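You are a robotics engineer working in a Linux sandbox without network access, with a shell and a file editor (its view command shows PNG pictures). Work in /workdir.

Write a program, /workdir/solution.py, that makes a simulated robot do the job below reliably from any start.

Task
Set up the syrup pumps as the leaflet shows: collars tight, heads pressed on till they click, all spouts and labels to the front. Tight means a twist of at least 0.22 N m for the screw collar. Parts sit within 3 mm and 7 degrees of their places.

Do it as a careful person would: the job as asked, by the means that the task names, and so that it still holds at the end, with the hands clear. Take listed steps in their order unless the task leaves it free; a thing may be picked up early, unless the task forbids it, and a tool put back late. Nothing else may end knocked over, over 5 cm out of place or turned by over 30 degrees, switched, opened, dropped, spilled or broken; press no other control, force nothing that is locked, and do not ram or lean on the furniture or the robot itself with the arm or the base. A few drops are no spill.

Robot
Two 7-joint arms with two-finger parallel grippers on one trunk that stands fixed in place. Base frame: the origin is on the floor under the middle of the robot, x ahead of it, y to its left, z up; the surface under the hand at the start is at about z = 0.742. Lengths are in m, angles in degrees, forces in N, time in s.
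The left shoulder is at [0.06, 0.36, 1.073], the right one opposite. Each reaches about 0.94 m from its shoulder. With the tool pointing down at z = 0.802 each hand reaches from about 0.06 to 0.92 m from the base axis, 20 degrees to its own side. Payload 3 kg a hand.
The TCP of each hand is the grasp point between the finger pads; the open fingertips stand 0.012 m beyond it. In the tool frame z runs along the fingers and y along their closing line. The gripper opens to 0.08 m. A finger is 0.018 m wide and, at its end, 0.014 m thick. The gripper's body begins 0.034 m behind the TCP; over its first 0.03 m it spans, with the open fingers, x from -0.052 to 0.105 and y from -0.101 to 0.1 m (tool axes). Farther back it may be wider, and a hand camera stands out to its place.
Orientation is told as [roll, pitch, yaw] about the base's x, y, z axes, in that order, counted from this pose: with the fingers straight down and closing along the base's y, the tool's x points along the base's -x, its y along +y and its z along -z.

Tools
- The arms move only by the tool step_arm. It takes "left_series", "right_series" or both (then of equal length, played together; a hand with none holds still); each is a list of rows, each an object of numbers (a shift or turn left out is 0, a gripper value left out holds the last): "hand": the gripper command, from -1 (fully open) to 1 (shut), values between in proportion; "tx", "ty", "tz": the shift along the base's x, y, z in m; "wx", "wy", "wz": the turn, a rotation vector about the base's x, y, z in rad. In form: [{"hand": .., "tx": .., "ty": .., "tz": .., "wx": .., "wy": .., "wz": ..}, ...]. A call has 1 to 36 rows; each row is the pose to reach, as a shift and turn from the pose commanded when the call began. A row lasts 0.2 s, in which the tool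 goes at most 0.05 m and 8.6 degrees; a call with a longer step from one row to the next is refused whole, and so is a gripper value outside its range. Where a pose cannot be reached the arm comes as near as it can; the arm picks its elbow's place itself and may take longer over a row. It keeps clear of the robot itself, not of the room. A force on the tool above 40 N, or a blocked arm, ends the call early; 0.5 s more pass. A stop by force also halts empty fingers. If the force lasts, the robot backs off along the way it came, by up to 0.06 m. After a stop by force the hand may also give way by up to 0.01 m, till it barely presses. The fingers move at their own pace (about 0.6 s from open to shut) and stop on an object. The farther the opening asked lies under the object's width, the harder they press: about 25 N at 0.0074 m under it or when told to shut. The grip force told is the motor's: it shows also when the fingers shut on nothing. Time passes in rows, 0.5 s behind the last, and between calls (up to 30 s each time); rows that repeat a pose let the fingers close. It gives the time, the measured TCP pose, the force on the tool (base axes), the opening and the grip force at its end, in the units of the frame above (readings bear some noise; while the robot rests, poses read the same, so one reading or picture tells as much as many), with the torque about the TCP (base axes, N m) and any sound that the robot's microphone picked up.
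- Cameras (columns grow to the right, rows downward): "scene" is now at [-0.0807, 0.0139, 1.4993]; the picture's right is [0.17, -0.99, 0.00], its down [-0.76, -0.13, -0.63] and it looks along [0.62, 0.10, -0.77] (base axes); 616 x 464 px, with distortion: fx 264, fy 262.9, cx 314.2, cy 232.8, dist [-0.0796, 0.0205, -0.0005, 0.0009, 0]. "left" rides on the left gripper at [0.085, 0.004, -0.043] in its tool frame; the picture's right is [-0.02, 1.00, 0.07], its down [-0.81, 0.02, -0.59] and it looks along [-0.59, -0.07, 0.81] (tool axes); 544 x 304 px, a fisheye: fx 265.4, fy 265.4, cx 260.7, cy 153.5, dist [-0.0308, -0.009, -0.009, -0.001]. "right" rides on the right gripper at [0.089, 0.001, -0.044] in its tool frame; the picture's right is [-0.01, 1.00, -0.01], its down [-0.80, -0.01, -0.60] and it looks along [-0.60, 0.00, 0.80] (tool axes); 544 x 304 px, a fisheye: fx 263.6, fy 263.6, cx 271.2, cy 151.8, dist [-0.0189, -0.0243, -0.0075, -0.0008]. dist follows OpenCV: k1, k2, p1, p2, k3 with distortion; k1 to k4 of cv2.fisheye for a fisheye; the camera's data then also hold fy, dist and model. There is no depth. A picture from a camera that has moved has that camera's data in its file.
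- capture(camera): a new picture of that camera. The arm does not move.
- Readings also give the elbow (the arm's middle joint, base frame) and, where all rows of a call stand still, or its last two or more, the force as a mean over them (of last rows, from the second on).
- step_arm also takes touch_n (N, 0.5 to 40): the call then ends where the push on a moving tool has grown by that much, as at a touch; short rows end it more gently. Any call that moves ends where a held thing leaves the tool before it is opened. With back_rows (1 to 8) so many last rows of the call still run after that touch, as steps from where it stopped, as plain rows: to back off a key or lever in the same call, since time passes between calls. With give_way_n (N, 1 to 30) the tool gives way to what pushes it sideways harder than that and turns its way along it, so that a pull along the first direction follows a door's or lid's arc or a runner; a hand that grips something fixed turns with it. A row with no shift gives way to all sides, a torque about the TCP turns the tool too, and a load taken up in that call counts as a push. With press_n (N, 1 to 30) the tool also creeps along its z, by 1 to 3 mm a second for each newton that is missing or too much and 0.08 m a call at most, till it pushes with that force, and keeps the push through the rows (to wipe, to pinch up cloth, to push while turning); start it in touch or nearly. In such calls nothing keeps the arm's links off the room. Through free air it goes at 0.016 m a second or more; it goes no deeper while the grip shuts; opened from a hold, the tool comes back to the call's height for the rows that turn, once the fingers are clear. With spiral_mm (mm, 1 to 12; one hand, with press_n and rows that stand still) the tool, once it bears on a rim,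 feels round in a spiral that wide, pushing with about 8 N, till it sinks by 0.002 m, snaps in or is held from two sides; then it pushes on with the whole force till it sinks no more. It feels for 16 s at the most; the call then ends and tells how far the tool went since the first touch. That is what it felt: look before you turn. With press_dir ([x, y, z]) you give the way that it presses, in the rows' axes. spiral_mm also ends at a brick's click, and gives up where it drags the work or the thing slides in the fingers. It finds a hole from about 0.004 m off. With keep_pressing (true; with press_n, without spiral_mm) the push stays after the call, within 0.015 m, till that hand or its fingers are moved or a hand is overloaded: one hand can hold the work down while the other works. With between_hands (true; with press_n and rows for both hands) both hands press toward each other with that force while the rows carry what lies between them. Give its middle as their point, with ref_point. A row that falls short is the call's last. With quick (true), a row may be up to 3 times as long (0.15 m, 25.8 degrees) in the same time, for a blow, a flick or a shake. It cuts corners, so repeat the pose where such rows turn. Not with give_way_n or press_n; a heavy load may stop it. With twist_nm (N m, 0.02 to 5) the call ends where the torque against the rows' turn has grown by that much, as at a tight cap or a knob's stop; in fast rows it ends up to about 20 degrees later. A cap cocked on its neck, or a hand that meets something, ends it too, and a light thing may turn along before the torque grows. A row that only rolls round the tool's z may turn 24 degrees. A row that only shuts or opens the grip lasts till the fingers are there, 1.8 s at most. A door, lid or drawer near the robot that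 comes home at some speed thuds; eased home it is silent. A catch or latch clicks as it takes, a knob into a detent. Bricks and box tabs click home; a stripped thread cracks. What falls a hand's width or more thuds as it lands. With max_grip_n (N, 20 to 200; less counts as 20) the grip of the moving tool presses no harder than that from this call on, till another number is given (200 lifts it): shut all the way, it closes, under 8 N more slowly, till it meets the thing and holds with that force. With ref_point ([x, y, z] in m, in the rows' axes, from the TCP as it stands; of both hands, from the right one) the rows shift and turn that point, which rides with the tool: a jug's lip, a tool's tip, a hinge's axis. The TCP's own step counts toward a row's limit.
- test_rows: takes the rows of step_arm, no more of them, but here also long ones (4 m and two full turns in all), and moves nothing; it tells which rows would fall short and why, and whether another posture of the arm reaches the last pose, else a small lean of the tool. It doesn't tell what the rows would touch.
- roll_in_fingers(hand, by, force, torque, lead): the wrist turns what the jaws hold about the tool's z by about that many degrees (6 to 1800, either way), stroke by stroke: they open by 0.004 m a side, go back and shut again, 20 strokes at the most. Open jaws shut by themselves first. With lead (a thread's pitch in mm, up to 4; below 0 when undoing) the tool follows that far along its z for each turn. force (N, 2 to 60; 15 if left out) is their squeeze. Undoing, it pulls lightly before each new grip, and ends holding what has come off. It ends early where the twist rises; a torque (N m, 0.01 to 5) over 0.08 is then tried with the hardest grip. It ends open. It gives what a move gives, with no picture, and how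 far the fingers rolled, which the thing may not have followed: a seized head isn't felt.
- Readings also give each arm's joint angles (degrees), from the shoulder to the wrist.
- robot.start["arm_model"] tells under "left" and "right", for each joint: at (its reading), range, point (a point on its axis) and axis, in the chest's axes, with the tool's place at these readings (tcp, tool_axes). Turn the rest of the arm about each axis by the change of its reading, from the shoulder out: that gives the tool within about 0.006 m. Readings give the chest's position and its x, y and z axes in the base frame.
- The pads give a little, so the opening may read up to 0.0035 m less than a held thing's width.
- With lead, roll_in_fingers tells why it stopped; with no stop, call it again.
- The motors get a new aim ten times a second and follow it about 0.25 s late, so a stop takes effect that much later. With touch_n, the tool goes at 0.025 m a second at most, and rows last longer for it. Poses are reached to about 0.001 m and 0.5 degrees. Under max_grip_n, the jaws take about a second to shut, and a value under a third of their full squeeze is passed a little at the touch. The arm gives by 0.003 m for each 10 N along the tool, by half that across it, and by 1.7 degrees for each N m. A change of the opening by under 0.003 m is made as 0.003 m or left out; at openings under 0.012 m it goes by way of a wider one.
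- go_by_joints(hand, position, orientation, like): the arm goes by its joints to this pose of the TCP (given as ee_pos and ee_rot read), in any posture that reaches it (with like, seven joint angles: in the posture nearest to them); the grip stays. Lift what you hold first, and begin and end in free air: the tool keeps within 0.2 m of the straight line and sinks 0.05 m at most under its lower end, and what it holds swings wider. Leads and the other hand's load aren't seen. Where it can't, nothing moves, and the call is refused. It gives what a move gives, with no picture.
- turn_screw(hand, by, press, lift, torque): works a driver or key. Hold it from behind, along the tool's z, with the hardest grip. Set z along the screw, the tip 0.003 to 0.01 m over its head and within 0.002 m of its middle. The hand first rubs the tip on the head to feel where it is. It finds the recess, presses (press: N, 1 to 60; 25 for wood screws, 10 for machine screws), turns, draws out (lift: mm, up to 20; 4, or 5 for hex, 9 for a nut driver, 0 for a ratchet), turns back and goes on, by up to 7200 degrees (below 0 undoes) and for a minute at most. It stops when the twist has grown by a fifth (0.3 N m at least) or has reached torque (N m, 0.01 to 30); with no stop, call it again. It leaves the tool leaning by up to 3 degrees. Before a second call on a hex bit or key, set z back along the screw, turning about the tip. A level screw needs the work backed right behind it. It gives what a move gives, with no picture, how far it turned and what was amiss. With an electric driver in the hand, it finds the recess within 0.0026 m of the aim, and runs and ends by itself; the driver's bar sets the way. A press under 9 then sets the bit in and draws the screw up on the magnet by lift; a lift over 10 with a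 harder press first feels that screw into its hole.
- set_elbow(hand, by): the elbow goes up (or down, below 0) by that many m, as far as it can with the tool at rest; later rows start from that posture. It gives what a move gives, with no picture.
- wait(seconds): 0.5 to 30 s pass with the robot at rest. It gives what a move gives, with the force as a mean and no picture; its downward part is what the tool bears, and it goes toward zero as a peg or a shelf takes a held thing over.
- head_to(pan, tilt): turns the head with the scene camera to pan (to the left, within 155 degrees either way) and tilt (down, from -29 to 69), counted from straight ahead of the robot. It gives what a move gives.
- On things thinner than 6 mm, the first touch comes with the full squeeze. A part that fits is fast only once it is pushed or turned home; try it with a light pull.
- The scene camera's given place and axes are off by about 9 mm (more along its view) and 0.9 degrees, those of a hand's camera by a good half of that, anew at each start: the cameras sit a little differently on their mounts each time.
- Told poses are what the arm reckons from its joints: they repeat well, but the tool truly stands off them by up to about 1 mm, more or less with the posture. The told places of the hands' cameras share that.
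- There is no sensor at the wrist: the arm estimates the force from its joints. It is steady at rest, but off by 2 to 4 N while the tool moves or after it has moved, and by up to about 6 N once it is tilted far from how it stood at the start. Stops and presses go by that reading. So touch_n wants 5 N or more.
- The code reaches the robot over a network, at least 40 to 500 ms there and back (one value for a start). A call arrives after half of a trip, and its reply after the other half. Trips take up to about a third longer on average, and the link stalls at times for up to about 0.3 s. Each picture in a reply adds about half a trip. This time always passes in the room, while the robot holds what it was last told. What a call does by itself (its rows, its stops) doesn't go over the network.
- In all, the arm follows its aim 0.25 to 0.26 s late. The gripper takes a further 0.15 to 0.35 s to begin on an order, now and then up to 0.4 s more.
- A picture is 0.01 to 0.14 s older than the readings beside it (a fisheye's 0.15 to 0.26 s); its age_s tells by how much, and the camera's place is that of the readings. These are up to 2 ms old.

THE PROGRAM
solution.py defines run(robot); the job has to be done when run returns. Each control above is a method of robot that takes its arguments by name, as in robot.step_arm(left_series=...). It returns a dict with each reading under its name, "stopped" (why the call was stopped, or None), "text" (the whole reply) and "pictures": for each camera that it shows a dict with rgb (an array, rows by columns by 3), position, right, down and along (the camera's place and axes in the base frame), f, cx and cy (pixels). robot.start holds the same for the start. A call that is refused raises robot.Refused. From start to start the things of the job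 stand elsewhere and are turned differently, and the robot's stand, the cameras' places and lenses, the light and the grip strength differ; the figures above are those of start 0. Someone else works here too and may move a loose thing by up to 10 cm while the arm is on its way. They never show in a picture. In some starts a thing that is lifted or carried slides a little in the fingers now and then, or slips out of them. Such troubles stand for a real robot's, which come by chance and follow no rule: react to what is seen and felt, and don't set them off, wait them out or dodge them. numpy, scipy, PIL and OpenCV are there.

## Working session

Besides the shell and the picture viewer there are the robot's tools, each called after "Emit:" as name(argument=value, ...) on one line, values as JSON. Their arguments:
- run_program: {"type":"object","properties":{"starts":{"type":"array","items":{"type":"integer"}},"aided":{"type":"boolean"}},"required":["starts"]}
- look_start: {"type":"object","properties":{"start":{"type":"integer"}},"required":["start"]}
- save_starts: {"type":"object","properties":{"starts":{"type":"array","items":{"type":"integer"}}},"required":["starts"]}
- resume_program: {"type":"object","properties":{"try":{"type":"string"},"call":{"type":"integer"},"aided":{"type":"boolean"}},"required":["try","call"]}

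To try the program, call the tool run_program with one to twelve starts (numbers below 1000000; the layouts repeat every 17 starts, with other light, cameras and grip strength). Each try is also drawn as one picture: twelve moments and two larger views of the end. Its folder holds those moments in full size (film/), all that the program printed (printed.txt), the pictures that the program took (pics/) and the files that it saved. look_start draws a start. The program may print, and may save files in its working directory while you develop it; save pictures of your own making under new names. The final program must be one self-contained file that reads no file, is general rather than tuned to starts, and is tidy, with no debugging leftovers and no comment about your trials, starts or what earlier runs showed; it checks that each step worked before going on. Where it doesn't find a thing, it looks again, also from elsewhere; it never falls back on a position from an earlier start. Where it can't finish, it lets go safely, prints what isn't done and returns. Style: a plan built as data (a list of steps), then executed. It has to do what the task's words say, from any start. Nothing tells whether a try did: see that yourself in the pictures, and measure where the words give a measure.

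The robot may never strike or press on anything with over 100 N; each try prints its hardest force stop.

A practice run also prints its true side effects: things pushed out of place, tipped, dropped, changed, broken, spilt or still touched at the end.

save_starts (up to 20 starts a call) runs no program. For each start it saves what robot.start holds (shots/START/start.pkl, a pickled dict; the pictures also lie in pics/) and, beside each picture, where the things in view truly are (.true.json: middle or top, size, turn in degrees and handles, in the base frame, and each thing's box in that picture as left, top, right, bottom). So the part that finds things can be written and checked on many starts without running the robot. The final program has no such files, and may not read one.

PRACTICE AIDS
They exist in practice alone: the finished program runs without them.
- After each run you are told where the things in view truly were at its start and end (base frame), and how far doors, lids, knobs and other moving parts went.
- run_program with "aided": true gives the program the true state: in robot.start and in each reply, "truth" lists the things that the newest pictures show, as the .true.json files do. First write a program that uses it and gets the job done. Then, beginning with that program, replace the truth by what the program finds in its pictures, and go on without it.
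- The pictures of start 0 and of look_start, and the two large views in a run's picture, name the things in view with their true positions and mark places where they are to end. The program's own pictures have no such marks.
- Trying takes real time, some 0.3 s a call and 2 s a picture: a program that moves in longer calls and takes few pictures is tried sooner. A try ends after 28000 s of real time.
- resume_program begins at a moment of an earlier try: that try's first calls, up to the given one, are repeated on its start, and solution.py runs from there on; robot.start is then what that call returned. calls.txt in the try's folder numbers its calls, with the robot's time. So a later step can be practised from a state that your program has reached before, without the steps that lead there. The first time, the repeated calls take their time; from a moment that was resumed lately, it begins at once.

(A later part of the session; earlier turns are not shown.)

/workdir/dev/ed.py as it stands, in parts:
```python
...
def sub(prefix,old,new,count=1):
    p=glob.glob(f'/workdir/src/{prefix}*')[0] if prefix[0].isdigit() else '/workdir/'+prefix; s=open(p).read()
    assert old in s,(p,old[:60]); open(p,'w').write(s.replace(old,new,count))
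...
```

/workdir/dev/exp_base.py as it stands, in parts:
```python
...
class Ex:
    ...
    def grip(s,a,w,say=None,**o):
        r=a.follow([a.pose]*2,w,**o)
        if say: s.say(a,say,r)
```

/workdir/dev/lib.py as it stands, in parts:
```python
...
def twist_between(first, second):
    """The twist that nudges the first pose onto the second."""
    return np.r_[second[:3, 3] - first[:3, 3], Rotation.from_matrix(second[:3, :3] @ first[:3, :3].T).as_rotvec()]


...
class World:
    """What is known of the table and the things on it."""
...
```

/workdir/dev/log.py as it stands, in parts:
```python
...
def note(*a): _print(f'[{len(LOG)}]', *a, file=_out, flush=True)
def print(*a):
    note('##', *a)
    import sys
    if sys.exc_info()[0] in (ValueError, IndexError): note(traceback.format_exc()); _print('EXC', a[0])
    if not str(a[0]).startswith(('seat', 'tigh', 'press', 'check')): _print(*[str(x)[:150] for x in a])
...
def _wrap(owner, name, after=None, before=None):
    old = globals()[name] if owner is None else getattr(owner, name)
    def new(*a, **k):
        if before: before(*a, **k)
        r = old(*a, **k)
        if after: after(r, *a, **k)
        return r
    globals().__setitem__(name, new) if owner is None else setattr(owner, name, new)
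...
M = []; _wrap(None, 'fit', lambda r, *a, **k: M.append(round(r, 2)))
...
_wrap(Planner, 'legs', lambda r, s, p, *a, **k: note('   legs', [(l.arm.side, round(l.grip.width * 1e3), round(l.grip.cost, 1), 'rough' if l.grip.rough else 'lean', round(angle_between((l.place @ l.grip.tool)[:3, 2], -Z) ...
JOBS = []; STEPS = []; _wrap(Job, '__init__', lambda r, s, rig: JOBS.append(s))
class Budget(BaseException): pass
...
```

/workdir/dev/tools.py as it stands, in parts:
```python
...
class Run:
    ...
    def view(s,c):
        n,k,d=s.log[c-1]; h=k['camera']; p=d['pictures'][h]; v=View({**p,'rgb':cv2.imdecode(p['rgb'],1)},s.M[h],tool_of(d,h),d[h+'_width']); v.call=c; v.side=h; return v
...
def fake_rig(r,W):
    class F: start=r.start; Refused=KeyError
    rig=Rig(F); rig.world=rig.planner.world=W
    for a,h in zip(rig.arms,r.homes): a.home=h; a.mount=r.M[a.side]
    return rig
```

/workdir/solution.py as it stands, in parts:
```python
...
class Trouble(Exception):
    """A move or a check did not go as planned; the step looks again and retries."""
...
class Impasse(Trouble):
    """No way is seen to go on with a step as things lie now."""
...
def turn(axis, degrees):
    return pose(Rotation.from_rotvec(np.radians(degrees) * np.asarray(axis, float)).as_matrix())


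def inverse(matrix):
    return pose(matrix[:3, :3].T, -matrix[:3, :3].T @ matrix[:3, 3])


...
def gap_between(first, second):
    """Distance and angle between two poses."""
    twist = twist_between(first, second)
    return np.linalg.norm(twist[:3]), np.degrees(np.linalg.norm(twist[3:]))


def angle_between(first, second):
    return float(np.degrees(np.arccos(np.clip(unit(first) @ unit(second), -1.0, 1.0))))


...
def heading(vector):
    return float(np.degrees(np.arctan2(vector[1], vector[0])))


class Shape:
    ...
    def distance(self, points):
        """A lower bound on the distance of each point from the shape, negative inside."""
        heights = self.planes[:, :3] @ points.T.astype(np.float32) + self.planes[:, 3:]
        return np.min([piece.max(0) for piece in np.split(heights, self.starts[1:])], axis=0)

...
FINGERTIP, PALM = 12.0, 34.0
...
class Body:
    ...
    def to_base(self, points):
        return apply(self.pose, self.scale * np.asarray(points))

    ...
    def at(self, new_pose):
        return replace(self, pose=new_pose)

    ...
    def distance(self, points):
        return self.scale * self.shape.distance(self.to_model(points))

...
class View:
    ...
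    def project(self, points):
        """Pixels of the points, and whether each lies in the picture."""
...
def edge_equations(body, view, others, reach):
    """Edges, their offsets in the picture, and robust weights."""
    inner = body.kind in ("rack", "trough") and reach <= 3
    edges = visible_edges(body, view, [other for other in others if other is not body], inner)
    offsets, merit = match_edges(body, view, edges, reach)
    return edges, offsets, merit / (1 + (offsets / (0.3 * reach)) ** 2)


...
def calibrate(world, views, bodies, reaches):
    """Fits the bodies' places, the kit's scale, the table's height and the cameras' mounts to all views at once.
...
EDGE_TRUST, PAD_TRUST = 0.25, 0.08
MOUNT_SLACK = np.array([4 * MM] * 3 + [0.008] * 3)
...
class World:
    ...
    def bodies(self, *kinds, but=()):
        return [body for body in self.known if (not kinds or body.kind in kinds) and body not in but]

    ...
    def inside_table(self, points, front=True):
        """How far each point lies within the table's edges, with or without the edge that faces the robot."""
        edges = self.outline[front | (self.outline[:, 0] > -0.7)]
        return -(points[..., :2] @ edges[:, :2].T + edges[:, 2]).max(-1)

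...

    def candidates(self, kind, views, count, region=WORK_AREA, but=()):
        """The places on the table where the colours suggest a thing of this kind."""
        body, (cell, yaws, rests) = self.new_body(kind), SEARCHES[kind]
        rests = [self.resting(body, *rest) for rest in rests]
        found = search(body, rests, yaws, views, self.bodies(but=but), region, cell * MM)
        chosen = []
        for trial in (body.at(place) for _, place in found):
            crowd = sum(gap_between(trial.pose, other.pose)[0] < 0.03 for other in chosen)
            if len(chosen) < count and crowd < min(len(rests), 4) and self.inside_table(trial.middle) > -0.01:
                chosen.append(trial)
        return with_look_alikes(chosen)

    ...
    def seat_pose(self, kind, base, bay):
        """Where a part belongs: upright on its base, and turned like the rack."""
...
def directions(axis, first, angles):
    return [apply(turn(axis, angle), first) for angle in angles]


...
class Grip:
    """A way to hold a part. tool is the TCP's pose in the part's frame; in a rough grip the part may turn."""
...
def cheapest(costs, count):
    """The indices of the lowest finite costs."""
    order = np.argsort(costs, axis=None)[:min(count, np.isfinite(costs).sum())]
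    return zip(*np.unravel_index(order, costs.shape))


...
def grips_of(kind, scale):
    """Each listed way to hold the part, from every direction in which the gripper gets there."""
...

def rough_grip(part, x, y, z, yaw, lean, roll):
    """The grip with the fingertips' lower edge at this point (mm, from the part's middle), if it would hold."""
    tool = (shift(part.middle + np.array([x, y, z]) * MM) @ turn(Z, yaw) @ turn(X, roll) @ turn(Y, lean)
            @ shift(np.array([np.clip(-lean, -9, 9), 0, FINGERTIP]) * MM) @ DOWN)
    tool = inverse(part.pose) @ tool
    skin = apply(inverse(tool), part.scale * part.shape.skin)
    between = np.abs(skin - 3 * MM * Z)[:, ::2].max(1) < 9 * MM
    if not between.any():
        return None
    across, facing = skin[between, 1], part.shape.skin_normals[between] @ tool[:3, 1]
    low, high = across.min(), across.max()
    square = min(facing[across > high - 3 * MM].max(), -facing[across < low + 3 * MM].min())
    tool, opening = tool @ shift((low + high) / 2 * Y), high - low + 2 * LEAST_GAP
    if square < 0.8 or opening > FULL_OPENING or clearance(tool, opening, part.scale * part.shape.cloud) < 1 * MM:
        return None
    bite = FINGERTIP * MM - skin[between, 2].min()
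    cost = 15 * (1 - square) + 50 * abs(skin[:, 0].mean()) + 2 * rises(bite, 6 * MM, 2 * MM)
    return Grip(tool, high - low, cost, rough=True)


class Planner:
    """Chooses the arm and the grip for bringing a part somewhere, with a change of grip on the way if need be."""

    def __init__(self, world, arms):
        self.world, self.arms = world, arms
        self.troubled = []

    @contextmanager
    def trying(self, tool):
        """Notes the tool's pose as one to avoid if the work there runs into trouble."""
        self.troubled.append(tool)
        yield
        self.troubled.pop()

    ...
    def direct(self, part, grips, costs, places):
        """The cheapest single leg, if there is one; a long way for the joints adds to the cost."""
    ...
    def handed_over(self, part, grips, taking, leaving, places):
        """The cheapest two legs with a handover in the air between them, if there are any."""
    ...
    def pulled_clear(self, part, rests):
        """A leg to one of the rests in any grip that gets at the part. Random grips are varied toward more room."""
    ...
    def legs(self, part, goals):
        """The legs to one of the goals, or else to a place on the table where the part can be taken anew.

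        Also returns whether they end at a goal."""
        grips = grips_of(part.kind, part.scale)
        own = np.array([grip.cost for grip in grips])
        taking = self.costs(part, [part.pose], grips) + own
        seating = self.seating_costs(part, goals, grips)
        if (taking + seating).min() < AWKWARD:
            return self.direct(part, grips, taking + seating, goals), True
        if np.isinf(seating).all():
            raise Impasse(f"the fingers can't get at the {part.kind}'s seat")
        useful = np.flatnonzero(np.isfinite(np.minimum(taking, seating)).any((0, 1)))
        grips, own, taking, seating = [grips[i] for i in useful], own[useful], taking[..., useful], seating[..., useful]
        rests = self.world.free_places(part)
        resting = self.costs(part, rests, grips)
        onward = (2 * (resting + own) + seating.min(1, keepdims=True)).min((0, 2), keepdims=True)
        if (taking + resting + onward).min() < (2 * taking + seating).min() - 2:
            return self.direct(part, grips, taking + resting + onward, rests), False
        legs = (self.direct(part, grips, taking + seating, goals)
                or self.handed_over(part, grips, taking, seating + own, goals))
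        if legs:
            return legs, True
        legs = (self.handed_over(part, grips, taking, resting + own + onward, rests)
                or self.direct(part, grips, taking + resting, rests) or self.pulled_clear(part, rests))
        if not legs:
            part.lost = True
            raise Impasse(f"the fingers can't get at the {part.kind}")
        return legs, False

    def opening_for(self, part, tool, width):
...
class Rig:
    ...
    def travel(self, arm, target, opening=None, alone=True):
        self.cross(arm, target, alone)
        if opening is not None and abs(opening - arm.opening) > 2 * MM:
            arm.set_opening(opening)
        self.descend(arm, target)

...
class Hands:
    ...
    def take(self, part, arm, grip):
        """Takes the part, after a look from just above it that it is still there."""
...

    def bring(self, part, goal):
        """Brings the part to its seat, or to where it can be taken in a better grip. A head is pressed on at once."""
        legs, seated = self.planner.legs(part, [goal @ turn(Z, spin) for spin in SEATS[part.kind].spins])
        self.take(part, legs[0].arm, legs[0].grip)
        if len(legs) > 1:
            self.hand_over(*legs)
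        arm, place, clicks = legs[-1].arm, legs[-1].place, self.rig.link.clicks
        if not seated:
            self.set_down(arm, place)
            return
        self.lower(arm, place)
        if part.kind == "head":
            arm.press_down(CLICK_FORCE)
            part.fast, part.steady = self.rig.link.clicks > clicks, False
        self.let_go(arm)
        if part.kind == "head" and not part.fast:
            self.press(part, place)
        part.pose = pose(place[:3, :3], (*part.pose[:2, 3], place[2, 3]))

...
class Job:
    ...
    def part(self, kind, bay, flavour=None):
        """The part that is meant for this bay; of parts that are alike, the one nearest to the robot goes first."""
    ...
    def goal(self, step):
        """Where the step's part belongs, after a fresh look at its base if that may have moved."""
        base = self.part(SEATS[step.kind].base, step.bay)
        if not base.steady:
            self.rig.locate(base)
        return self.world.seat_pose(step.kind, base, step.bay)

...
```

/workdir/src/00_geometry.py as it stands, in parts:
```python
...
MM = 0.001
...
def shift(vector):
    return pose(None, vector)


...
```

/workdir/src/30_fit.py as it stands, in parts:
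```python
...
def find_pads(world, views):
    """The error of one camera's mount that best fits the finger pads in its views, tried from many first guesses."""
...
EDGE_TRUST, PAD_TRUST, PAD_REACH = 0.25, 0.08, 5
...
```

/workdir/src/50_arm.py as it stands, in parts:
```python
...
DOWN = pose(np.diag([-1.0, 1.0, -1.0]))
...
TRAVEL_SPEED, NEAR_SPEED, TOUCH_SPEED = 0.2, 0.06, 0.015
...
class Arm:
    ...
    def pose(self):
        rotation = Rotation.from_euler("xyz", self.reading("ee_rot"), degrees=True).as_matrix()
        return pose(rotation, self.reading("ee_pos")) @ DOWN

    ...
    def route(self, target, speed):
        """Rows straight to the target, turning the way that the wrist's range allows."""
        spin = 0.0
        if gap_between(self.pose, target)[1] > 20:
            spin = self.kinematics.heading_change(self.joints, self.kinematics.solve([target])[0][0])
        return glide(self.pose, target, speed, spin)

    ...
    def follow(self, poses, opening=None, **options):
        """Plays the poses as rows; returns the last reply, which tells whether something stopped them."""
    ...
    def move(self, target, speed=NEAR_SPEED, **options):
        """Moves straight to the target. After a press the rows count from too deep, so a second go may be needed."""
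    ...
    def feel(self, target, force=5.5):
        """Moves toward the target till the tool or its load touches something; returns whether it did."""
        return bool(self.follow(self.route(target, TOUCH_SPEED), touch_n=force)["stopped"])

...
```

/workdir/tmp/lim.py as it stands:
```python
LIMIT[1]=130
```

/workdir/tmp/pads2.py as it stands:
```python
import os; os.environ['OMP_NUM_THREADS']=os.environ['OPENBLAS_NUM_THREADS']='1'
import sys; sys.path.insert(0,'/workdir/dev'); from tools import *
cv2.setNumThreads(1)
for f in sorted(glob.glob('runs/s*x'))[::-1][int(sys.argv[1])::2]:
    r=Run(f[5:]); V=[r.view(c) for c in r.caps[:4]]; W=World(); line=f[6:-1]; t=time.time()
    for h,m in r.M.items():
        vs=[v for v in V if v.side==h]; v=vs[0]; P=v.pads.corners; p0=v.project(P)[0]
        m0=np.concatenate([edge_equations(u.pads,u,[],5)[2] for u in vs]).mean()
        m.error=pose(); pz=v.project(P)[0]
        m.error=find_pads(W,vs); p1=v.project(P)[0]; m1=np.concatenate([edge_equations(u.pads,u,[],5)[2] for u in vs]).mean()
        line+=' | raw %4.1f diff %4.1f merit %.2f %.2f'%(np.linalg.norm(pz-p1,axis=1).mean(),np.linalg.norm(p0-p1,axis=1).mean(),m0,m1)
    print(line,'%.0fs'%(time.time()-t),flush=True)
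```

View /workdir/tmp/a.png

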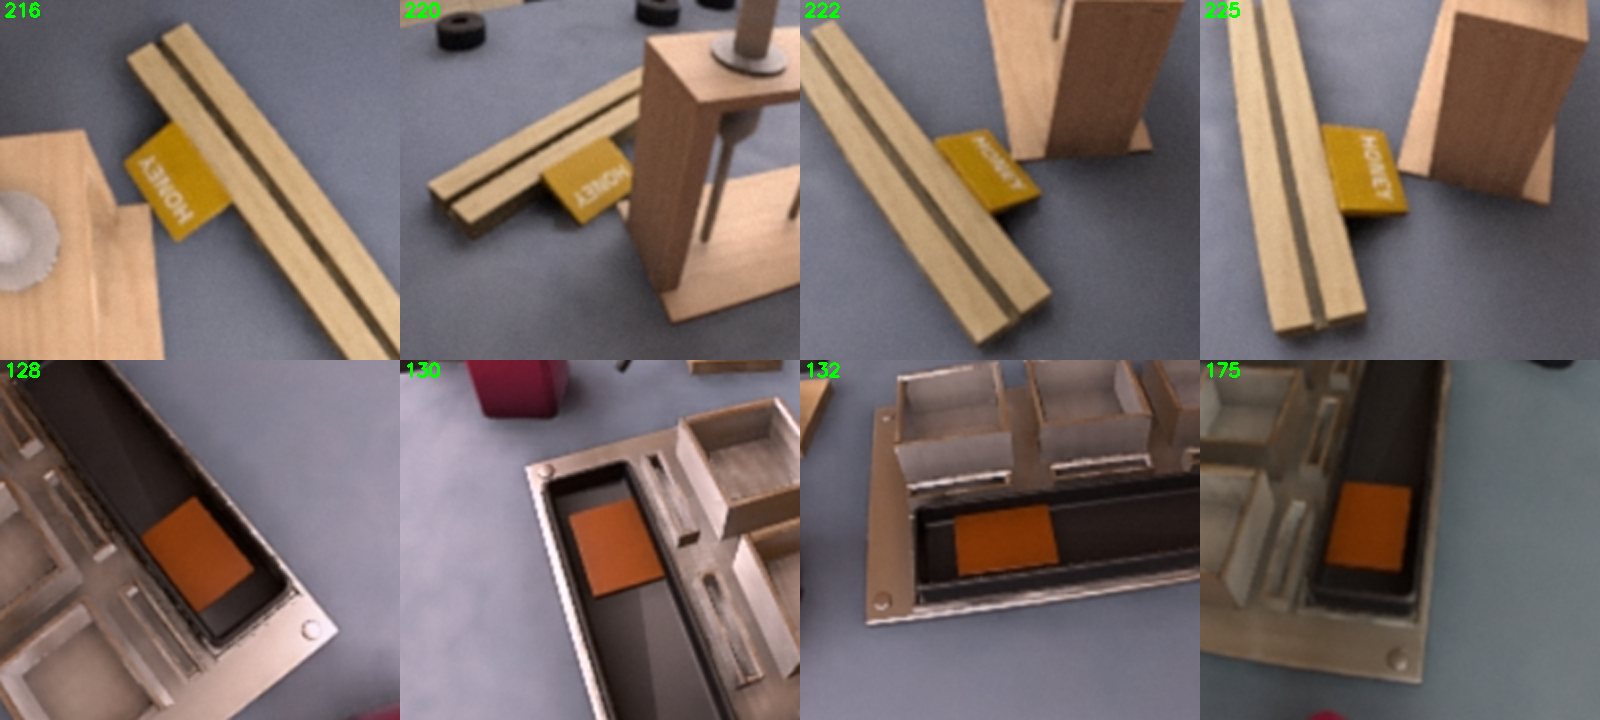

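```bash
cd /workdir && sed -n '/^class Link/,$p' src/50_arm.py; sed -n '/^class Body/,/^def /p' src/00_geometry.py; cat dev/ed.py; dev/e <<'E'
sub('30','''    for x, y in itertools.product(range(-15, 16, 5), repeat=2):
        mount.error = shift(np.array([x, y, 0]) * MM)
        calibrate(world, views, [], (10, 7, 5, 3, 2))
        weights = [edge_equations(view.pads, view, [], 5)[2] for view in views]''','''    for guess in itertools.product(range(-15, 16, 3), range(-15, 16, 3), (-5, 0, 5)):
        mount.error = shift(np.array(guess) * MM)
        calibrate(world, views, [], (5, 5, 3, 3))
        weights = [edge_equations(view.pads, view, [], PAD_REACH)[2] for view in views]''')
sub('30','edge_equations(view.pads, view, [], reach + 2)','edge_equations(view.pads, view, [], PAD_REACH)')
sub('30','EDGE_TRUST, PAD_TRUST = 0.25, 0.08','EDGE_TRUST, PAD_TRUST, PAD_REACH = 0.25, 0.08, 5')
E
cp tmp/solution_final_v1.py solution.py; (python3 tmp/pads2.py 0 > tmp/p0.txt 2>&1 &) ; (python3 tmp/pads2.py 1 > tmp/p1.txt 2>&1 &)
```

```text
class Link:
    """The robot's calls, with its latest readings and a count of the clicks that it has heard."""

    def __init__(self, robot):
        self.robot = robot
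        self.readings = dict(robot.start)
        self.clicks = 0

    def call(self, name, **arguments):
        try:
            reply = getattr(self.robot, name)(**arguments)
        except self.robot.Refused as refusal:
            raise Refusal(f"{name} was refused: {refusal}") from refusal
        self.readings.update(reply)
        self.clicks += any(sound in str(reply.get("heard")) for sound in ("snap", "click"))
        return reply


class Arm:
    """One arm with its gripper and camera.

    aim is the pose from which the next rows count; load is the part that it holds, and grip how it holds it."""

    def __init__(self, link, side):
        start = link.readings
        chest = pose(Rotation.from_matrix(np.transpose(start["chest axes"])).as_matrix(), start["chest position"])
        self.link, self.side = link, side
        self.kinematics = Kinematics(start["arm_model"][side], chest)
        self.mount = Mount()
        self.told_camera = inverse(self.pose) @ View(start["pictures"][side], self.mount, self.pose, 0).told
        self.shoulder = self.kinematics.points[0]
        self.outward = np.sign(self.shoulder[1])
        self.home = self.parking_place(0.0)
        self.aim = self.pose
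        self.load = self.grip = self.partner = None

    def parking_place(self, aside):
        """A pose close to the shoulder, this far toward the arm's own side."""
        return shift(self.shoulder + (np.sqrt(0.27 ** 2 - aside ** 2), aside * self.outward, 0.07)) @ DOWN

    def reading(self, name):
        return np.asarray(self.link.readings[f"{self.side}_{name}"], float)

    @property
    def pose(self):
        rotation = Rotation.from_euler("xyz", self.reading("ee_rot"), degrees=True).as_matrix()
        return pose(rotation, self.reading("ee_pos")) @ DOWN

    @property
    def joints(self):
        return np.radians(self.reading("joint angles"))

    @property
    def opening(self):
        return float(self.reading("width"))

    @property
    def has_closed_in(self):
        """Whether the fingers have slid onto a thinner part of the load."""
        return self.opening < self.grip.width - 5 * MM

    @property
    def camera(self):
        """The camera's pose in the tool frame."""
        return self.told_camera @ self.mount.error

    def spare(self, tools, distance_field=None):
        """The degrees that the joints have to spare at each pose.

        It is below 0 out of reach, at the parked other arm, and where the wrist or the forearm would meet something."""
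        postures, spare = self.kinematics.solve(tools)
        parked = np.array([self.partner.shoulder[:2], self.partner.home[:2, 3]])
        free = np.linalg.norm(tip_and_wrist(tools)[..., None, :2] - parked, axis=-1).min((0, 2)) > 0.28
        if distance_field:
            free &= distance_field(self.kinematics.links(postures)).min(1) > LINK_RADIUS
        return np.where(free, spare, -99.0)

    def viewpoint(self, target, distance, yaw, lean):
        """The tool pose that puts the target in the middle of the picture."""
        tool = turn(Z, yaw) @ turn(Y, lean) @ DOWN
        return shift(target - apply(tool @ self.camera, distance * Z)) @ tool

    def picture(self):
        reply = self.link.call("capture", camera=self.side)
        return View(reply["pictures"][self.side], self.mount, self.pose, self.opening)

    def route(self, target, speed):
        """Rows straight to the target, turning the way that the wrist's range allows."""
        spin = 0.0
        if gap_between(self.pose, target)[1] > 20:
            spin = self.kinematics.heading_change(self.joints, self.kinematics.solve([target])[0][0])
        return glide(self.pose, target, speed, spin)

    def command(self, name, **arguments):
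        """Makes a call that moves this arm. The load goes along, and has to be there afterwards."""
        reply = self.link.call(name, **arguments)
        self.aim = self.pose
        if self.load is not None:
            self.load.pose = self.pose @ inverse(self.grip.tool)
            if "left the tool" in (reply["stopped"] or "") or self.opening < 0.6 * self.grip.width - 2.5 * MM:
                part, self.load = self.load, None
                part.lost = True
                raise Trouble(f"the {part.kind} has slipped out of the fingers")
        return reply

    def follow(self, poses, opening=None, **options):
        """Plays the poses as rows; returns the last reply, which tells whether something stopped them."""
        hand = {} if opening is None else {"hand": float(np.clip(1 - 2 * opening / FULL_OPENING, -1, 1))}
        for first in range(0, len(poses), MAX_ROWS):
            chunk = poses[first:first + MAX_ROWS]
            rows = [dict(zip(("tx", "ty", "tz", "wx", "wy", "wz"), twist_between(self.aim, p).tolist()), **hand)
                    for p in chunk]
            reply = self.command("step_arm", **{f"{self.side}_series": rows}, **options)
            distance, angle = gap_between(self.pose, chunk[-1])
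            if reply["stopped"] or distance > 0.01:
                break
            if distance < 2 * MM and angle < 1.5 and "press_n" not in options:
                self.aim = nudged(chunk[-1], 0.35 * twist_between(chunk[-1], self.pose))
        return reply

    def is_at(self, target):
        distance, angle = gap_between(self.pose, target)
        return distance < 6 * MM and angle < 4

    def check_arrival(self, target, reply):
        if not self.is_at(target):
            raise Trouble(f"the {self.side} arm did not arrive: {reply['stopped'] or 'it fell short'}")

    def move(self, target, speed=NEAR_SPEED, **options):
        """Moves straight to the target. After a press the rows count from too deep, so a second go may be needed."""
        for least_distance, least_angle in ((0.2 * MM, 0.3), (3 * MM, 3), (6 * MM, 4)):
            distance, angle = gap_between(self.pose, target)
            if distance < least_distance and angle < least_angle:
                return
            reply = self.follow([*self.route(target, speed), target], **options)
            if reply["stopped"]:
                break
        self.check_arrival(target, reply)

    def hop(self, target, posture):
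        """Goes to the target by the joints, which keeps the elbow in its place; returns whether there was a way."""
        try:
            reply = self.command("go_by_joints", hand=self.side, position=target[:3, 3].tolist(),
                                 orientation=roll_pitch_yaw(target @ DOWN).tolist(), like=np.degrees(posture).tolist())
        except Refusal:
            return False
        self.check_arrival(target, reply)
        return True

    def creep(self, target):
        """Moves among the things, and stops at an unforeseen touch."""
        self.move(target, touch_n=9)

    def feel(self, target, force=5.5):
        """Moves toward the target till the tool or its load touches something; returns whether it did."""
        return bool(self.follow(self.route(target, TOUCH_SPEED), touch_n=force)["stopped"])

    def spiral(self):
        """Feels round for a way down."""
        self.follow([self.aim] * 3, press_n=8, press_dir=[0, 0, -1], spiral_mm=4)

    def press_down(self, force):
        """Presses down, then takes back most of the way by which the arm has given."""
        if not self.follow([self.aim] * 10, press_n=force, press_dir=[0, 0, -1])["stopped"]:
            self.follow([shift(0.42 * MM * force * Z) @ self.aim] * 2)

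    def set_opening(self, opening):
        self.follow([self.aim] * 2, opening)

    def roll(self, steps, angle):
        """Rolls the tool on in small steps; returns the torque about the vertical at rest after each."""
        start, torques = self.aim, []
        for step in range(steps):
            replies = [self.follow([start @ turn(Z, angle * (step + third / 3)) for third in (1, 2, 3)])]
            replies += [self.link.call("wait", seconds=0.5) for _ in range(2)]
            torques.append(np.mean([reply[f"{self.side}_ft_torque"][2] for reply in replies]))
        return torques
import glob
def sub(prefix,old,new,count=1):
    p=glob.glob(f'/workdir/src/{prefix}*')[0] if prefix[0].isdigit() else '/workdir/'+prefix; s=open(p).read()
    assert old in s,(p,old[:60]); open(p,'w').write(s.replace(old,new,count))
def between(prefix,start,end,new):
    """replace from start (included) up to end (excluded; None = end of file)"""
    p=glob.glob(f'/workdir/src/{prefix}*')[0] if prefix[0].isdigit() else '/workdir/'+prefix; s=open(p).read()
    a=s.index(start); b=len(s) if end is None else s.index(end,a+1); open(p,'w').write(s[:a]+new+s[b:])
```

```bash
cd /workdir && sed -n '/^class Body/,/^def /p' src/10_models.py | head -75; sed -n '/^class Shape/,/^def /p' src/00_geometry.py | grep -n -A8 'def distance\|def skin\|def cloud\|def __init__' | head -70; cat tmp/p0.txt tmp/p1.txt | awk '$6>1.6||$14>1.6||$9<0.55||$17<0.55'; cat tmp/p0.txt tmp/p1.txt | wc -l; tail -1 tmp/p0.txt
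```

```text
class Body:
    """A shape at a place."""
    kind: str
    shape: Shape
    pose: np.ndarray
    scale: float = 1.0
    colour: str = None      # the colour map that shows it
    flavour: str = None
    steady: bool = True     # whether nothing is known to have moved it since it was measured
    fast: bool = False      # whether it is screwed, clamped or clicked in place
    lost: bool = False      # whether it has to be searched for
    tint: np.ndarray = None

    def to_base(self, points):
        return apply(self.pose, self.scale * np.asarray(points))

    def to_model(self, points):
        return apply(inverse(self.pose), points) / self.scale

    def at(self, new_pose):
        return replace(self, pose=new_pose)

    def turned(self, rotation, about):
        """The body turned about a point of its model."""
        return self.at(self.pose @ shift(self.scale * about) @ rotation @ shift(-self.scale * about))

    def matches(self, other, tolerance=5 * MM):
        """Whether the other body fills the same room."""
        return self.distance(other.corners).max() < tolerance

    @property
    def middle(self):
        return self.to_base(self.shape.middle)

    @property
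    def corners(self):
        return self.to_base(self.shape.corners)

    @property
    def on_a_face(self):
        """Whether one of the faces on which it can rest is level and at the bottom."""
        return (self.shape.resting_faces[:, :3] @ self.pose[2, :3]).min() < -0.9997

    def distance(self, points):
        return self.scale * self.shape.distance(self.to_model(points))

    def entry(self, eye, points, margin=0.0):
        """As Shape.entry, in the base frame."""
        shares = np.full(len(points), np.inf)
        miss = np.linalg.norm(np.cross(unit(points - eye), self.middle - eye), axis=1)
        near = miss < self.scale * self.shape.radius + 2 * margin
        if near.any():
            shares[near] = self.shape.entry(self.to_model(eye), self.to_model(points[near]), margin)
        return shares
4:    def __init__(self, pieces, spacing=3.0):
5-        pieces = [np.asarray(piece, float) * MM for piece in pieces]
6-        hulls = [ConvexHull(piece) for piece in pieces]
7-        faces = [np.unique(hull.equations.round(7) + 0.0, axis=0) for hull in hulls]
8-        self.pieces, self.corners = pieces, np.vstack(pieces)
9-        self.low, self.high = self.corners.min(0), self.corners.max(0)
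10-        self.middle = (self.low + self.high) / 2
11-        self.radius = np.linalg.norm(self.corners - self.middle, axis=1).max()
12-        self.centre = np.average([piece.mean(0) for piece in pieces], 0, [hull.volume for hull in hulls])
--
63:    def distance(self, points):
64-        """A lower bound on the distance of each point from the shape, negative inside."""
65-        heights = self.planes[:, :3] @ points.T.astype(np.float32) + self.planes[:, 3:]
66-        return np.min([piece.max(0) for piece in np.split(heights, self.starts[1:])], axis=0)
67-
68-    def entry(self, eye, points, margin=0.0):
69-        """Where each ray from the eye enters the shape, as a share of the way to its point (inf: nowhere)."""
70-        room = (margin - self.planes[:, :3] @ eye - self.planes[:, 3]).astype(np.float32)[:, None]
71-        speed = self.planes[:, :3] @ (points - eye).T.astype(np.float32)
0
```

```bash
cd /workdir && grep -n 'TOUCH_SPEED\b.*=' src/50_arm.py; grep -n -A10 '^def glide' src/*.py; dev/e <<'E'
sub('55','''class Planner:
''','''def touches_of(part):
    """The ways to set the shut fingertips on top of the part."""
    cloud, centre = part.to_base(part.shape.cloud), part.to_base(part.shape.centre)
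    aside = np.linalg.norm((cloud - centre)[:, :2], axis=1)
    top = shift((*centre[:2], cloud[aside < aside.min() + 8 * MM, 2].max()))
    return [Grip(inverse(part.pose) @ top @ turn(Z, yaw) @ on_tiptoe(lean), 0.0)
            for yaw in range(0, 360, 20) for lean in range(-45, 46, 15)]


class Planner:
''')
sub('55','''def rough_grip(part, x, y, z, yaw, lean, roll):
    """The grip with the fingertips' lower edge at this point (mm, from the part's middle), if it would hold."""
    tool = (shift(part.middle + np.array([x, y, z]) * MM) @ turn(Z, yaw) @ turn(X, roll) @ turn(Y, lean)
            @ shift(np.array([np.clip(-lean, -9, 9), 0, FINGERTIP]) * MM) @ DOWN)
''','''def on_tiptoe(lean):
    """The pose of the leaning tool that has the fingertips' lower edge at the origin."""
    return turn(Y, lean) @ shift(np.array([np.clip(-lean, -9, 9), 0, FINGERTIP]) * MM) @ DOWN


def rough_grip(part, x, y, z, yaw, lean, roll):
    """The grip with the fingertips' lower edge at this point (mm, from the part's middle), if it would hold."""
    tool = shift(part.middle + np.array([x, y, z]) * MM) @ turn(Z, yaw) @ turn(X, roll) @ on_tiptoe(lean)
''')
sub('55','''        Also returns whether they end at a goal."""''','''        Also returns whether they end at a goal. There are none if no grip gets at the part."""''')
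sub('55','''        legs = (self.handed_over(part, grips, taking, resting + own + onward, rests)
                or self.direct(part, grips, taking + resting, rests) or self.pulled_clear(part, rests))
        if not legs:
            part.lost = True
            raise Impasse(f"the fingers can't get at the {part.kind}")
        return legs, False
''','''        return (self.handed_over(part, grips, taking, resting + own + onward, rests)
                or self.direct(part, grips, taking + resting, rests) or self.pulled_clear(part, rests)), False

    def sliding_leg(self, part):
        """The leg in which the shut fingertips slide a fallen part to where it can be taken."""
        grips = [grip for grip in grips_of(part.kind, part.scale) if (part.pose @ grip.tool)[2, 2] < -0.8]
        places, touches = self.world.sliding_places(part), touches_of(part)
        if grips and places and part.pose[2, 2] < 0.8:
            worth = self.costs(part, places, grips).min((0, 2)) + [8 * gap_between(part.pose, p)[0] for p in places]
            for index, in cheapest(worth, 20):
                costs = self.costs(part, np.linspace(part.pose, places[index], 4), touches).max(1, keepdims=True)
                for leg in self.direct(part, touches, costs, [places[index]]):
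                    return leg
        part.lost = True
        raise Impasse(f"the fingers can't get at the {part.kind}")
''')
sub('40','''    def candidates(self, kind''','''    def sliding_places(self, body):
        """Poses to which the body can slide in a straight line without pushing anything."""
        core = body.middle + (body.to_base(body.shape.cloud) - body.middle) * (0.9, 0.9, 1) + 3 * MM * Z

        def overlap(offset):
            return sum(np.sum(other.distance(core + offset) < 0) for other in self.bodies(but=[body]))

        def free(offset):
            return overlap(offset) <= at_first and self.inside_table(body.middle + offset) > 0.06

        at_first, places = overlap(0), []
        for direction in directions(Z, X, heading(body.pose[:3, 1]) + np.arange(0, 360, 10)):
            way = list(itertools.takewhile(free, np.outer(np.arange(5, 101, 5) * MM, direction)))
            places += [shift(offset) @ body.pose for offset in way[3::4]]
        return places

    def candidates(self, kind''')
sub('70','''    def bring(self, part, goal):''','''    def slide(self, part):
        """Slides a part that lies hemmed in out into the open, with the shut fingertips pressed lightly on it."""
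        leg = self.planner.sliding_leg(part)
        arm, tool = leg.arm, part.pose @ leg.grip.tool
        with self.planner.trying(tool):
            self.rig.travel(arm, shift(15 * MM * Z) @ tool, opening=0)
            if not arm.feel(shift(-15 * MM * Z) @ tool):
                raise Trouble(f"the {part.kind} was not felt")
        way = arm.route(leg.place @ inverse(part.pose) @ arm.aim, TOUCH_SPEED)
        arm.follow([arm.aim] * 3 + way, press_n=8, press_dir=[0, 0, -1])
        arm.move(shift(20 * MM * Z) @ arm.pose)
        part.pose, part.steady = leg.place, False

    def bring(self, part, goal):''')
sub('70','''        self.take(part, legs[0].arm, legs[0].grip)
''','''        if not legs:
            self.slide(part)
            return
        self.take(part, legs[0].arm, legs[0].grip)
''')
sub('dev/log.py',"JOBS = []; STEPS","_wrap(Planner, 'sliding_leg', lambda l, s, p: note('   slide', l.arm.side, round(angle_between((l.place @ l.grip.tool)[:3, 2], -Z)), ((l.place - p.pose)[:3, 3] * 1e3).round(), 'cpu', round(time.process_time())))\nJOBS = []; STEPS")
E
cp tmp/solution_final_v1.py solution.py
cat tmp/p0.txt tmp/p1.txt | awk '$6>1.6||$14>1.6||$9<0.55||$17<0.55'; cat tmp/p0.txt tmp/p1.txt | wc -l; tail -1 tmp/p0.txt
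dev/p <<'E'
r=Run('059_start206'); W,_,_=r.at(75,'step'); rig=fake_rig(r,W); t=W.bodies('trough')[0]; p=W.bodies('plate')[0]
p.pose=t.pose@shift(np.array([0,68,2+2.6])*MM*t.scale)@turn(Y,90)@shift(-p.scale*p.shape.middle)
t0=time.time(); print(rig.planner.legs(p,[W.seat_pose('plate',W.bodies('rack')[0],0)]),time.time()-t0)
t0=time.time(); print(len(W.sliding_places(p))); l=rig.planner.sliding_leg(p); print(l.arm.side,(l.place-p.pose)[:3,3],(p.pose@l.grip.tool).round(3),p.middle,time.time()-t0)
E
```

```text
8:TRAVEL_SPEED, NEAR_SPEED, TOUCH_SPEED = 0.2, 0.06, 0.015
248:        return bool(self.follow(self.route(target, TOUCH_SPEED), touch_n=force)["stopped"])
src/50_arm.py:75:def glide(start, end, speed, spin=0.0):
src/50_arm.py-76-    """One pose per row from start to end; of the ways round the vertical, the one nearest to spin is taken."""
src/50_arm.py-77-    x, y, z, w = Rotation.from_matrix(end[:3, :3] @ start[:3, :3].T).as_quat()
src/50_arm.py-78-    yaw = np.degrees(2 * np.arctan2(z, w)) if np.hypot(z, w) > 0.05 * np.hypot(x, y) else 0.0
src/50_arm.py-79-    yaw += 360 * round((spin - yaw) / 360)
src/50_arm.py-80-    lean = twist_between(start, turn(Z, -yaw) @ end)[3:]
src/50_arm.py-81-    travel = end[:3, 3] - start[:3, 3]
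src/50_arm.py-82-    count = max(1, int(np.ceil(max(np.linalg.norm(travel) / (speed * ROW_TIME),
src/50_arm.py-83-                                   np.hypot(yaw, np.degrees(np.linalg.norm(lean))) / ROW_TURN))))
src/50_arm.py-84-    return [pose(turn(Z, yaw * t)[:3, :3] @ Rotation.from_rotvec(lean * t).as_matrix() @ start[:3, :3],
src/50_arm.py-85-                 start[:3, 3] + travel * t) for t in np.arange(1, count + 1) / count]
059_start206 | raw  8.7 diff  0.5 merit 0.68 0.71 | raw 30.3 diff 23.5 merit 0.15 0.71 8s
050_start159 | raw  8.0 diff  0.8 merit 0.65 0.68 | raw 12.2 diff 11.1 merit 0.70 0.41 8s
16
047_start137 | raw  4.8 diff  0.3 merit 0.74 0.74 | raw  8.8 diff  0.4 merit 0.74 0.74 8s
([], False) 79.36899518966675
7
left [-0.00082491 -0.01998298  0.        ] [[ 1.    -0.    -0.     0.485]
 [-0.    -1.     0.     0.124]
 [ 0.     0.    -1.     0.772]
 [ 0.     0.     0.     1.   ]] [0.48490978 0.12357674 0.75750018] 8.659445524215698
```

```bash
cd /workdir && pkill -f pads2.py; dev/p <<'E'
ims=[]
for n,h in (('s050_start159x','right'),('s047_start129x','right'),('s043_start111x','left'),('s043_start111x','right'),('s041_start97x','right'),('s047_start126x','left'),('s046_start120x','left'),('s046_start116x','right'),('s043_start108x','left'),('s043_start102x','left')):
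    r=Run(n); m=r.M[h]; vs=[v for v in map(r.view,r.caps[:4]) if v.side==h]; f=lambda:(twist_between(pose(),m.error)*[1e3,1e3,1e3,57.3,57.3,57.3]).round(1)
    a=f(); calibrate(World(),vs,[],(5,5,5,5)); print(n,h,a,f(),np.concatenate([edge_equations(u.pads,u,[],5)[2] for u in vs]).mean().round(2))
E=[]
for f in glob.glob('runs/s*x'):
    r=Run(f[5:]); E+=[twist_between(pose(),m.error)*[1e3,1e3,1e3,57.3,57.3,57.3] for m in r.M.values()]
print(np.std(E,0).round(1),np.mean(E,0).round(1),np.abs(E).max(0).round(1))
E
```

```text
s050_start159x right [-2.2  0.7 12.8  0.3  0.1  0.2] [-2.   0.4 12.7  0.2 -0.1  0.2] 0.7
s047_start129x right [-2.5 -2.2 11.6 -0.5  0.1 -0.3] [-1.8 -1.1 10.7  0.1 -0.1 -0. ] 0.61
s043_start111x left [ 2.3  0.3  8.2 -0.1  0.  -0. ] [ 2.5  0.6  8.3  0.1  0.  -0.1] 0.61
s043_start111x right [  0.7   5.3 -11.2  -0.6   0.5   0.1] [  1.5   5.7 -11.8  -0.2   0.    0. ] 0.75
s041_start97x right [ -4.   -5.5 -17.3  -0.   -0.1  -0.4] [ -3.8  -5.6 -17.4  -0.1  -0.1  -0.2] 0.74
s047_start126x left [ 1.   5.  12.9  0.2  0.1  0.2] [ 1.2  4.6 12.9  0.   0.1  0.2] 0.58
s046_start120x left [-4.8  1.4 -9.  -1.   0.8 -0.2] [-3.1  3.3 -9.6 -0.2 -0.   0.1] 0.31
s046_start116x right [ 4.7  1.6 11.4 -0.4  0.7  0.5] [ 5.3  2.3 10.9  0.1  0.3  0.3] 0.68
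s043_start108x left [  3.7  -1.4 -11.2  -0.2   0.1  -0. ] [  3.7  -1.4 -11.5  -0.    0.1  -0. ] 0.73
s043_start102x left [-3.7  0.9 10.7 -0.8  0.3 -0.1] [-2.7  2.3  9.9  0.1 -0.1  0. ] 0.68
[3.1 3.3 6.5 0.3 0.3 0.3] [-0.6  0.4 -2.  -0.2  0.1 -0. ] [10.6 10.4 18.5  1.4  1.2  0.7]
```

```bash
cd /workdir && dev/e <<'E'
sub('30','''    for guess in itertools.product(range(-15, 16, 3), range(-15, 16, 3), (-5, 0, 5)):
        mount.error = shift(np.array(guess) * MM)
        calibrate(world, views, [], (5, 5, 3, 3))''','''    for guess in itertools.product(np.linspace(-3.4, 3.4, 9), repeat=3):
        mount.error = shift(guess * MOUNT_SLACK[:3])
        calibrate(world, views, [], 4 * [PAD_REACH])''')
sub('30','MOUNT_SLACK = np.array([4 * MM] * 3 + [0.008] * 3)','MOUNT_SLACK = np.array([4 * MM, 4 * MM, 7 * MM] + [0.008] * 3)')
E
cat > tmp/pads3.py <<'E'
import os; os.environ['OMP_NUM_THREADS']=os.environ['OPENBLAS_NUM_THREADS']='1'
import sys; sys.path.insert(0,'/workdir/dev'); from tools import *
cv2.setNumThreads(1)
hard='206 159 129 111 97 126 120 116 108 102 103 114'.split()
fs=sorted(glob.glob('runs/s*x'),key=lambda f:f.split('start')[1][:-1] not in hard)
for f in fs:
    r=Run(f[5:]); V=[r.view(c) for c in r.caps[:4]]; W=World(); line=f[6:-1]; t=time.time(); out={}
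    for h,m in r.M.items():
        vs=[v for v in V if v.side==h]; v=vs[0]; P=v.pads.corners; p0=v.project(P)[0]
        m0=np.concatenate([edge_equations(u.pads,u,[],5)[2] for u in vs]).mean()
        m.error=pose(); pz=v.project(P)[0]
        out[h]=m.error=find_pads(W,vs); p1=v.project(P)[0]; m1=np.concatenate([edge_equations(u.pads,u,[],5)[2] for u in vs]).mean()
        line+=' | raw %4.1f diff %4.1f merit %.2f %.2f'%(np.linalg.norm(pz-p1,axis=1).mean(),np.linalg.norm(p0-p1,axis=1).mean(),m0,m1)
    pickle.dump(out,open(f+'/pads.pkl','wb')); print(line,'%.0fs'%(time.time()-t),flush=True)
E
(nohup python3 tmp/pads3.py > tmp/p0.txt 2>&1 &); sleep 3
echo "LIMIT[1]=340" > tmp/lim.py; cat $(ls src/*.py | sed 's#src/30_fit#tmp/src_ctx13b/30_fit#') dev/log.py tmp/lim.py > solution.py; python3 -m py_compile solution.py
```

```text
(no output)
```

Emit:
run_program(starts=[211,202], aided=true)

```text
start 211: the program ran to its end; ended at 803 s after 356 calls; force stops 0; side effects: none; picture: runs/060_start211/film.png
truly, at the start (base frame, m): drip trough middle [0.508, -0.015, 0.744], turned -107.0 degrees; maple plate middle [0.582, -0.485, 0.757], turned 107.0 degrees; maple bottle middle [0.773, 0.386, 0.79], turned -158.0 degrees; pump stem middle [0.817, -0.285, 0.812], turned 146.0 degrees; berry plate middle [0.541, -0.348, 0.757], turned 107.0 degrees; berry bottle middle [0.644, 0.105, 0.79], turned 54.0 degrees; pump stem middle [0.783, -0.327, 0.812], turned -55.0 degrees; honey plate middle [0.562, -0.417, 0.757], turned 107.0 degrees; honey bottle middle [0.623, 0.2, 0.79], turned -43.0 degrees; pump stem middle [0.749, -0.368, 0.812], turned 136.0 degrees; screw collar middle [0.492, -0.186, 0.745], turned -87.0 degrees;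 pump head middle [0.848, 0.208, 0.747], turned 63.0 degrees; screw collar middle [0.453, -0.303, 0.745], turned -144.0 degrees; pump head middle [0.793, 0.125, 0.759], turned -115.0 degrees; screw collar middle [0.395, -0.421, 0.745], turned 50.0 degrees; pump head middle [0.736, 0.075, 0.76], turned -82.0 degrees
truly, at the end (base frame, m): drip trough middle [0.617, -0.09, 0.749], turned -102.0 degrees; maple plate middle [0.67, -0.024, 0.758], turned -103.0 degrees; maple bottle middle [0.715, -0.034, 0.795], turned -103.0 degrees; pump stem middle [0.817, -0.285, 0.812], turned 146.0 degrees; berry plate middle [0.653, -0.099, 0.758], turned -103.0 degrees; berry bottle middle [0.699, -0.108, 0.795], turned -103.0 degrees; pump stem middle [0.783, -0.327, 0.812], turned -55.0 degrees; honey plate middle [0.637, -0.173, 0.758], turned -103.0 degrees; honey bottle middle [0.682, -0.183, 0.795], turned -103.0 degrees; pump stem middle [0.749, -0.368, 0.812], turned 135.0 degrees; screw collar middle [0.492, -0.186, 0.745], turned -87.0 degrees; pump head middle [0.848, 0.208, 0.747], turned 63.0 degrees; screw collar middle [0.453, -0.303, 0.745], turned -144.0 degrees; pump head middle [0.793, 0.125, 0.759], turned -115.0 degrees; screw collar middle [0.395, -0.421, 0.745], turned 50.0 degrees; pump head middle [0.736, 0.075, 0.76], turned -82.0 degrees
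Not done: seat the stem (bay 1); seat the stem (bay 2); seat the stem (bay 3); seat the collar (bay 1); tighten the collar (bay 1); seat the collar (b
e RuntimeError('dev budget')
                                                     ^^^^^^^^^^^^^^^^^^^^^^^^^^^^^^^^
RuntimeError: dev budget

start 202: the program ran to its end; ended at 810 s after 346 calls; force stops 0; side effects: none; picture: runs/060_start202/film.png
truly, at the start (base frame, m): drip trough middle [0.448, 0.167, 0.739], turned -81.0 degrees; maple plate middle [0.626, -0.191, 0.752], turned 116.0 degrees; maple bottle middle [0.479, 0.556, 0.784], turned -168.0 degrees; pump stem middle [0.732, -0.066, 0.806], turned 148.0 degrees; berry plate middle [0.595, -0.127, 0.752], turned 116.0 degrees; berry bottle middle [0.441, 0.322, 0.784], turned 15.0 degrees; pump stem middle [0.729, -0.119, 0.806], turned 36.0 degrees; honey plate middle [0.657, -0.254, 0.752], turned 116.0 degrees; honey bottle middle [0.522, 0.328, 0.784], turned -103.0 degrees; pump stem middle [0.726, -0.171, 0.806], turned 79.0 degrees; screw collar middle [0.461, -0.003, 0.74], turned 139.0 degrees; pump head middle [0.684, 0.54, 0.743], turned 114.0 degrees; screw collar middle [0.483, -0.078, 0.74], turned -157.0 degrees; pump head middle [0.58, 0.409, 0.754], turned -30.0 degrees; screw collar middle [0.475, -0.247, 0.74], turned -111.0 degrees; pump head middle [0.608, 0.304, 0.743], turned -136.0 degrees
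truly, at the end (base frame, m): drip trough middle [0.575, 0.128, 0.745], turned -86.0 degrees; maple plate middle [0.607, 0.206, 0.753], turned -86.0 degrees; maple bottle middle [0.653, 0.209, 0.79], turned -86.0 degrees; pump stem middle [0.732, -0.066, 0.806], turned 148.0 degrees; berry plate middle [0.613, 0.131, 0.753], turned -86.0 degrees; berry bottle middle [0.659, 0.134, 0.79], turned -86.0 degrees; pump stem middle [0.659, 0.134, 0.816], turned 43.0 degrees; honey plate middle [0.618, 0.056, 0.753], turned -86.0 degrees; honey bottle middle [0.664, 0.059, 0.79], turned -86.0 degrees; pump stem middle [0.653, 0.21, 0.816], turned 87.0 degrees; screw collar middle [0.461, -0.003, 0.74], turned 139.0 degrees; pump head middle [0.684, 0.54, 0.743], turned 114.0 degrees; screw collar middle [0.483, -0.078, 0.74], turned -157.0 degrees; pump head middle [0.58, 0.409, 0.754], turned -30.0 degrees; screw collar middle [0.475, -0.247, 0.74], turned -111.0 degrees; pump head middle [0.608, 0.304, 0.743], turned -136.0 degrees
Not done: seat the stem (bay 2); seat the stem (bay 3); seat the collar (bay 1); tighten the collar (bay 1); seat the collar (bay 2); tighten the coll
e RuntimeError('dev budget')
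                                                     ^^^^^^^^^^^^^^^^^^^^^^^^^^^^^^^^
RuntimeError: dev budget
```

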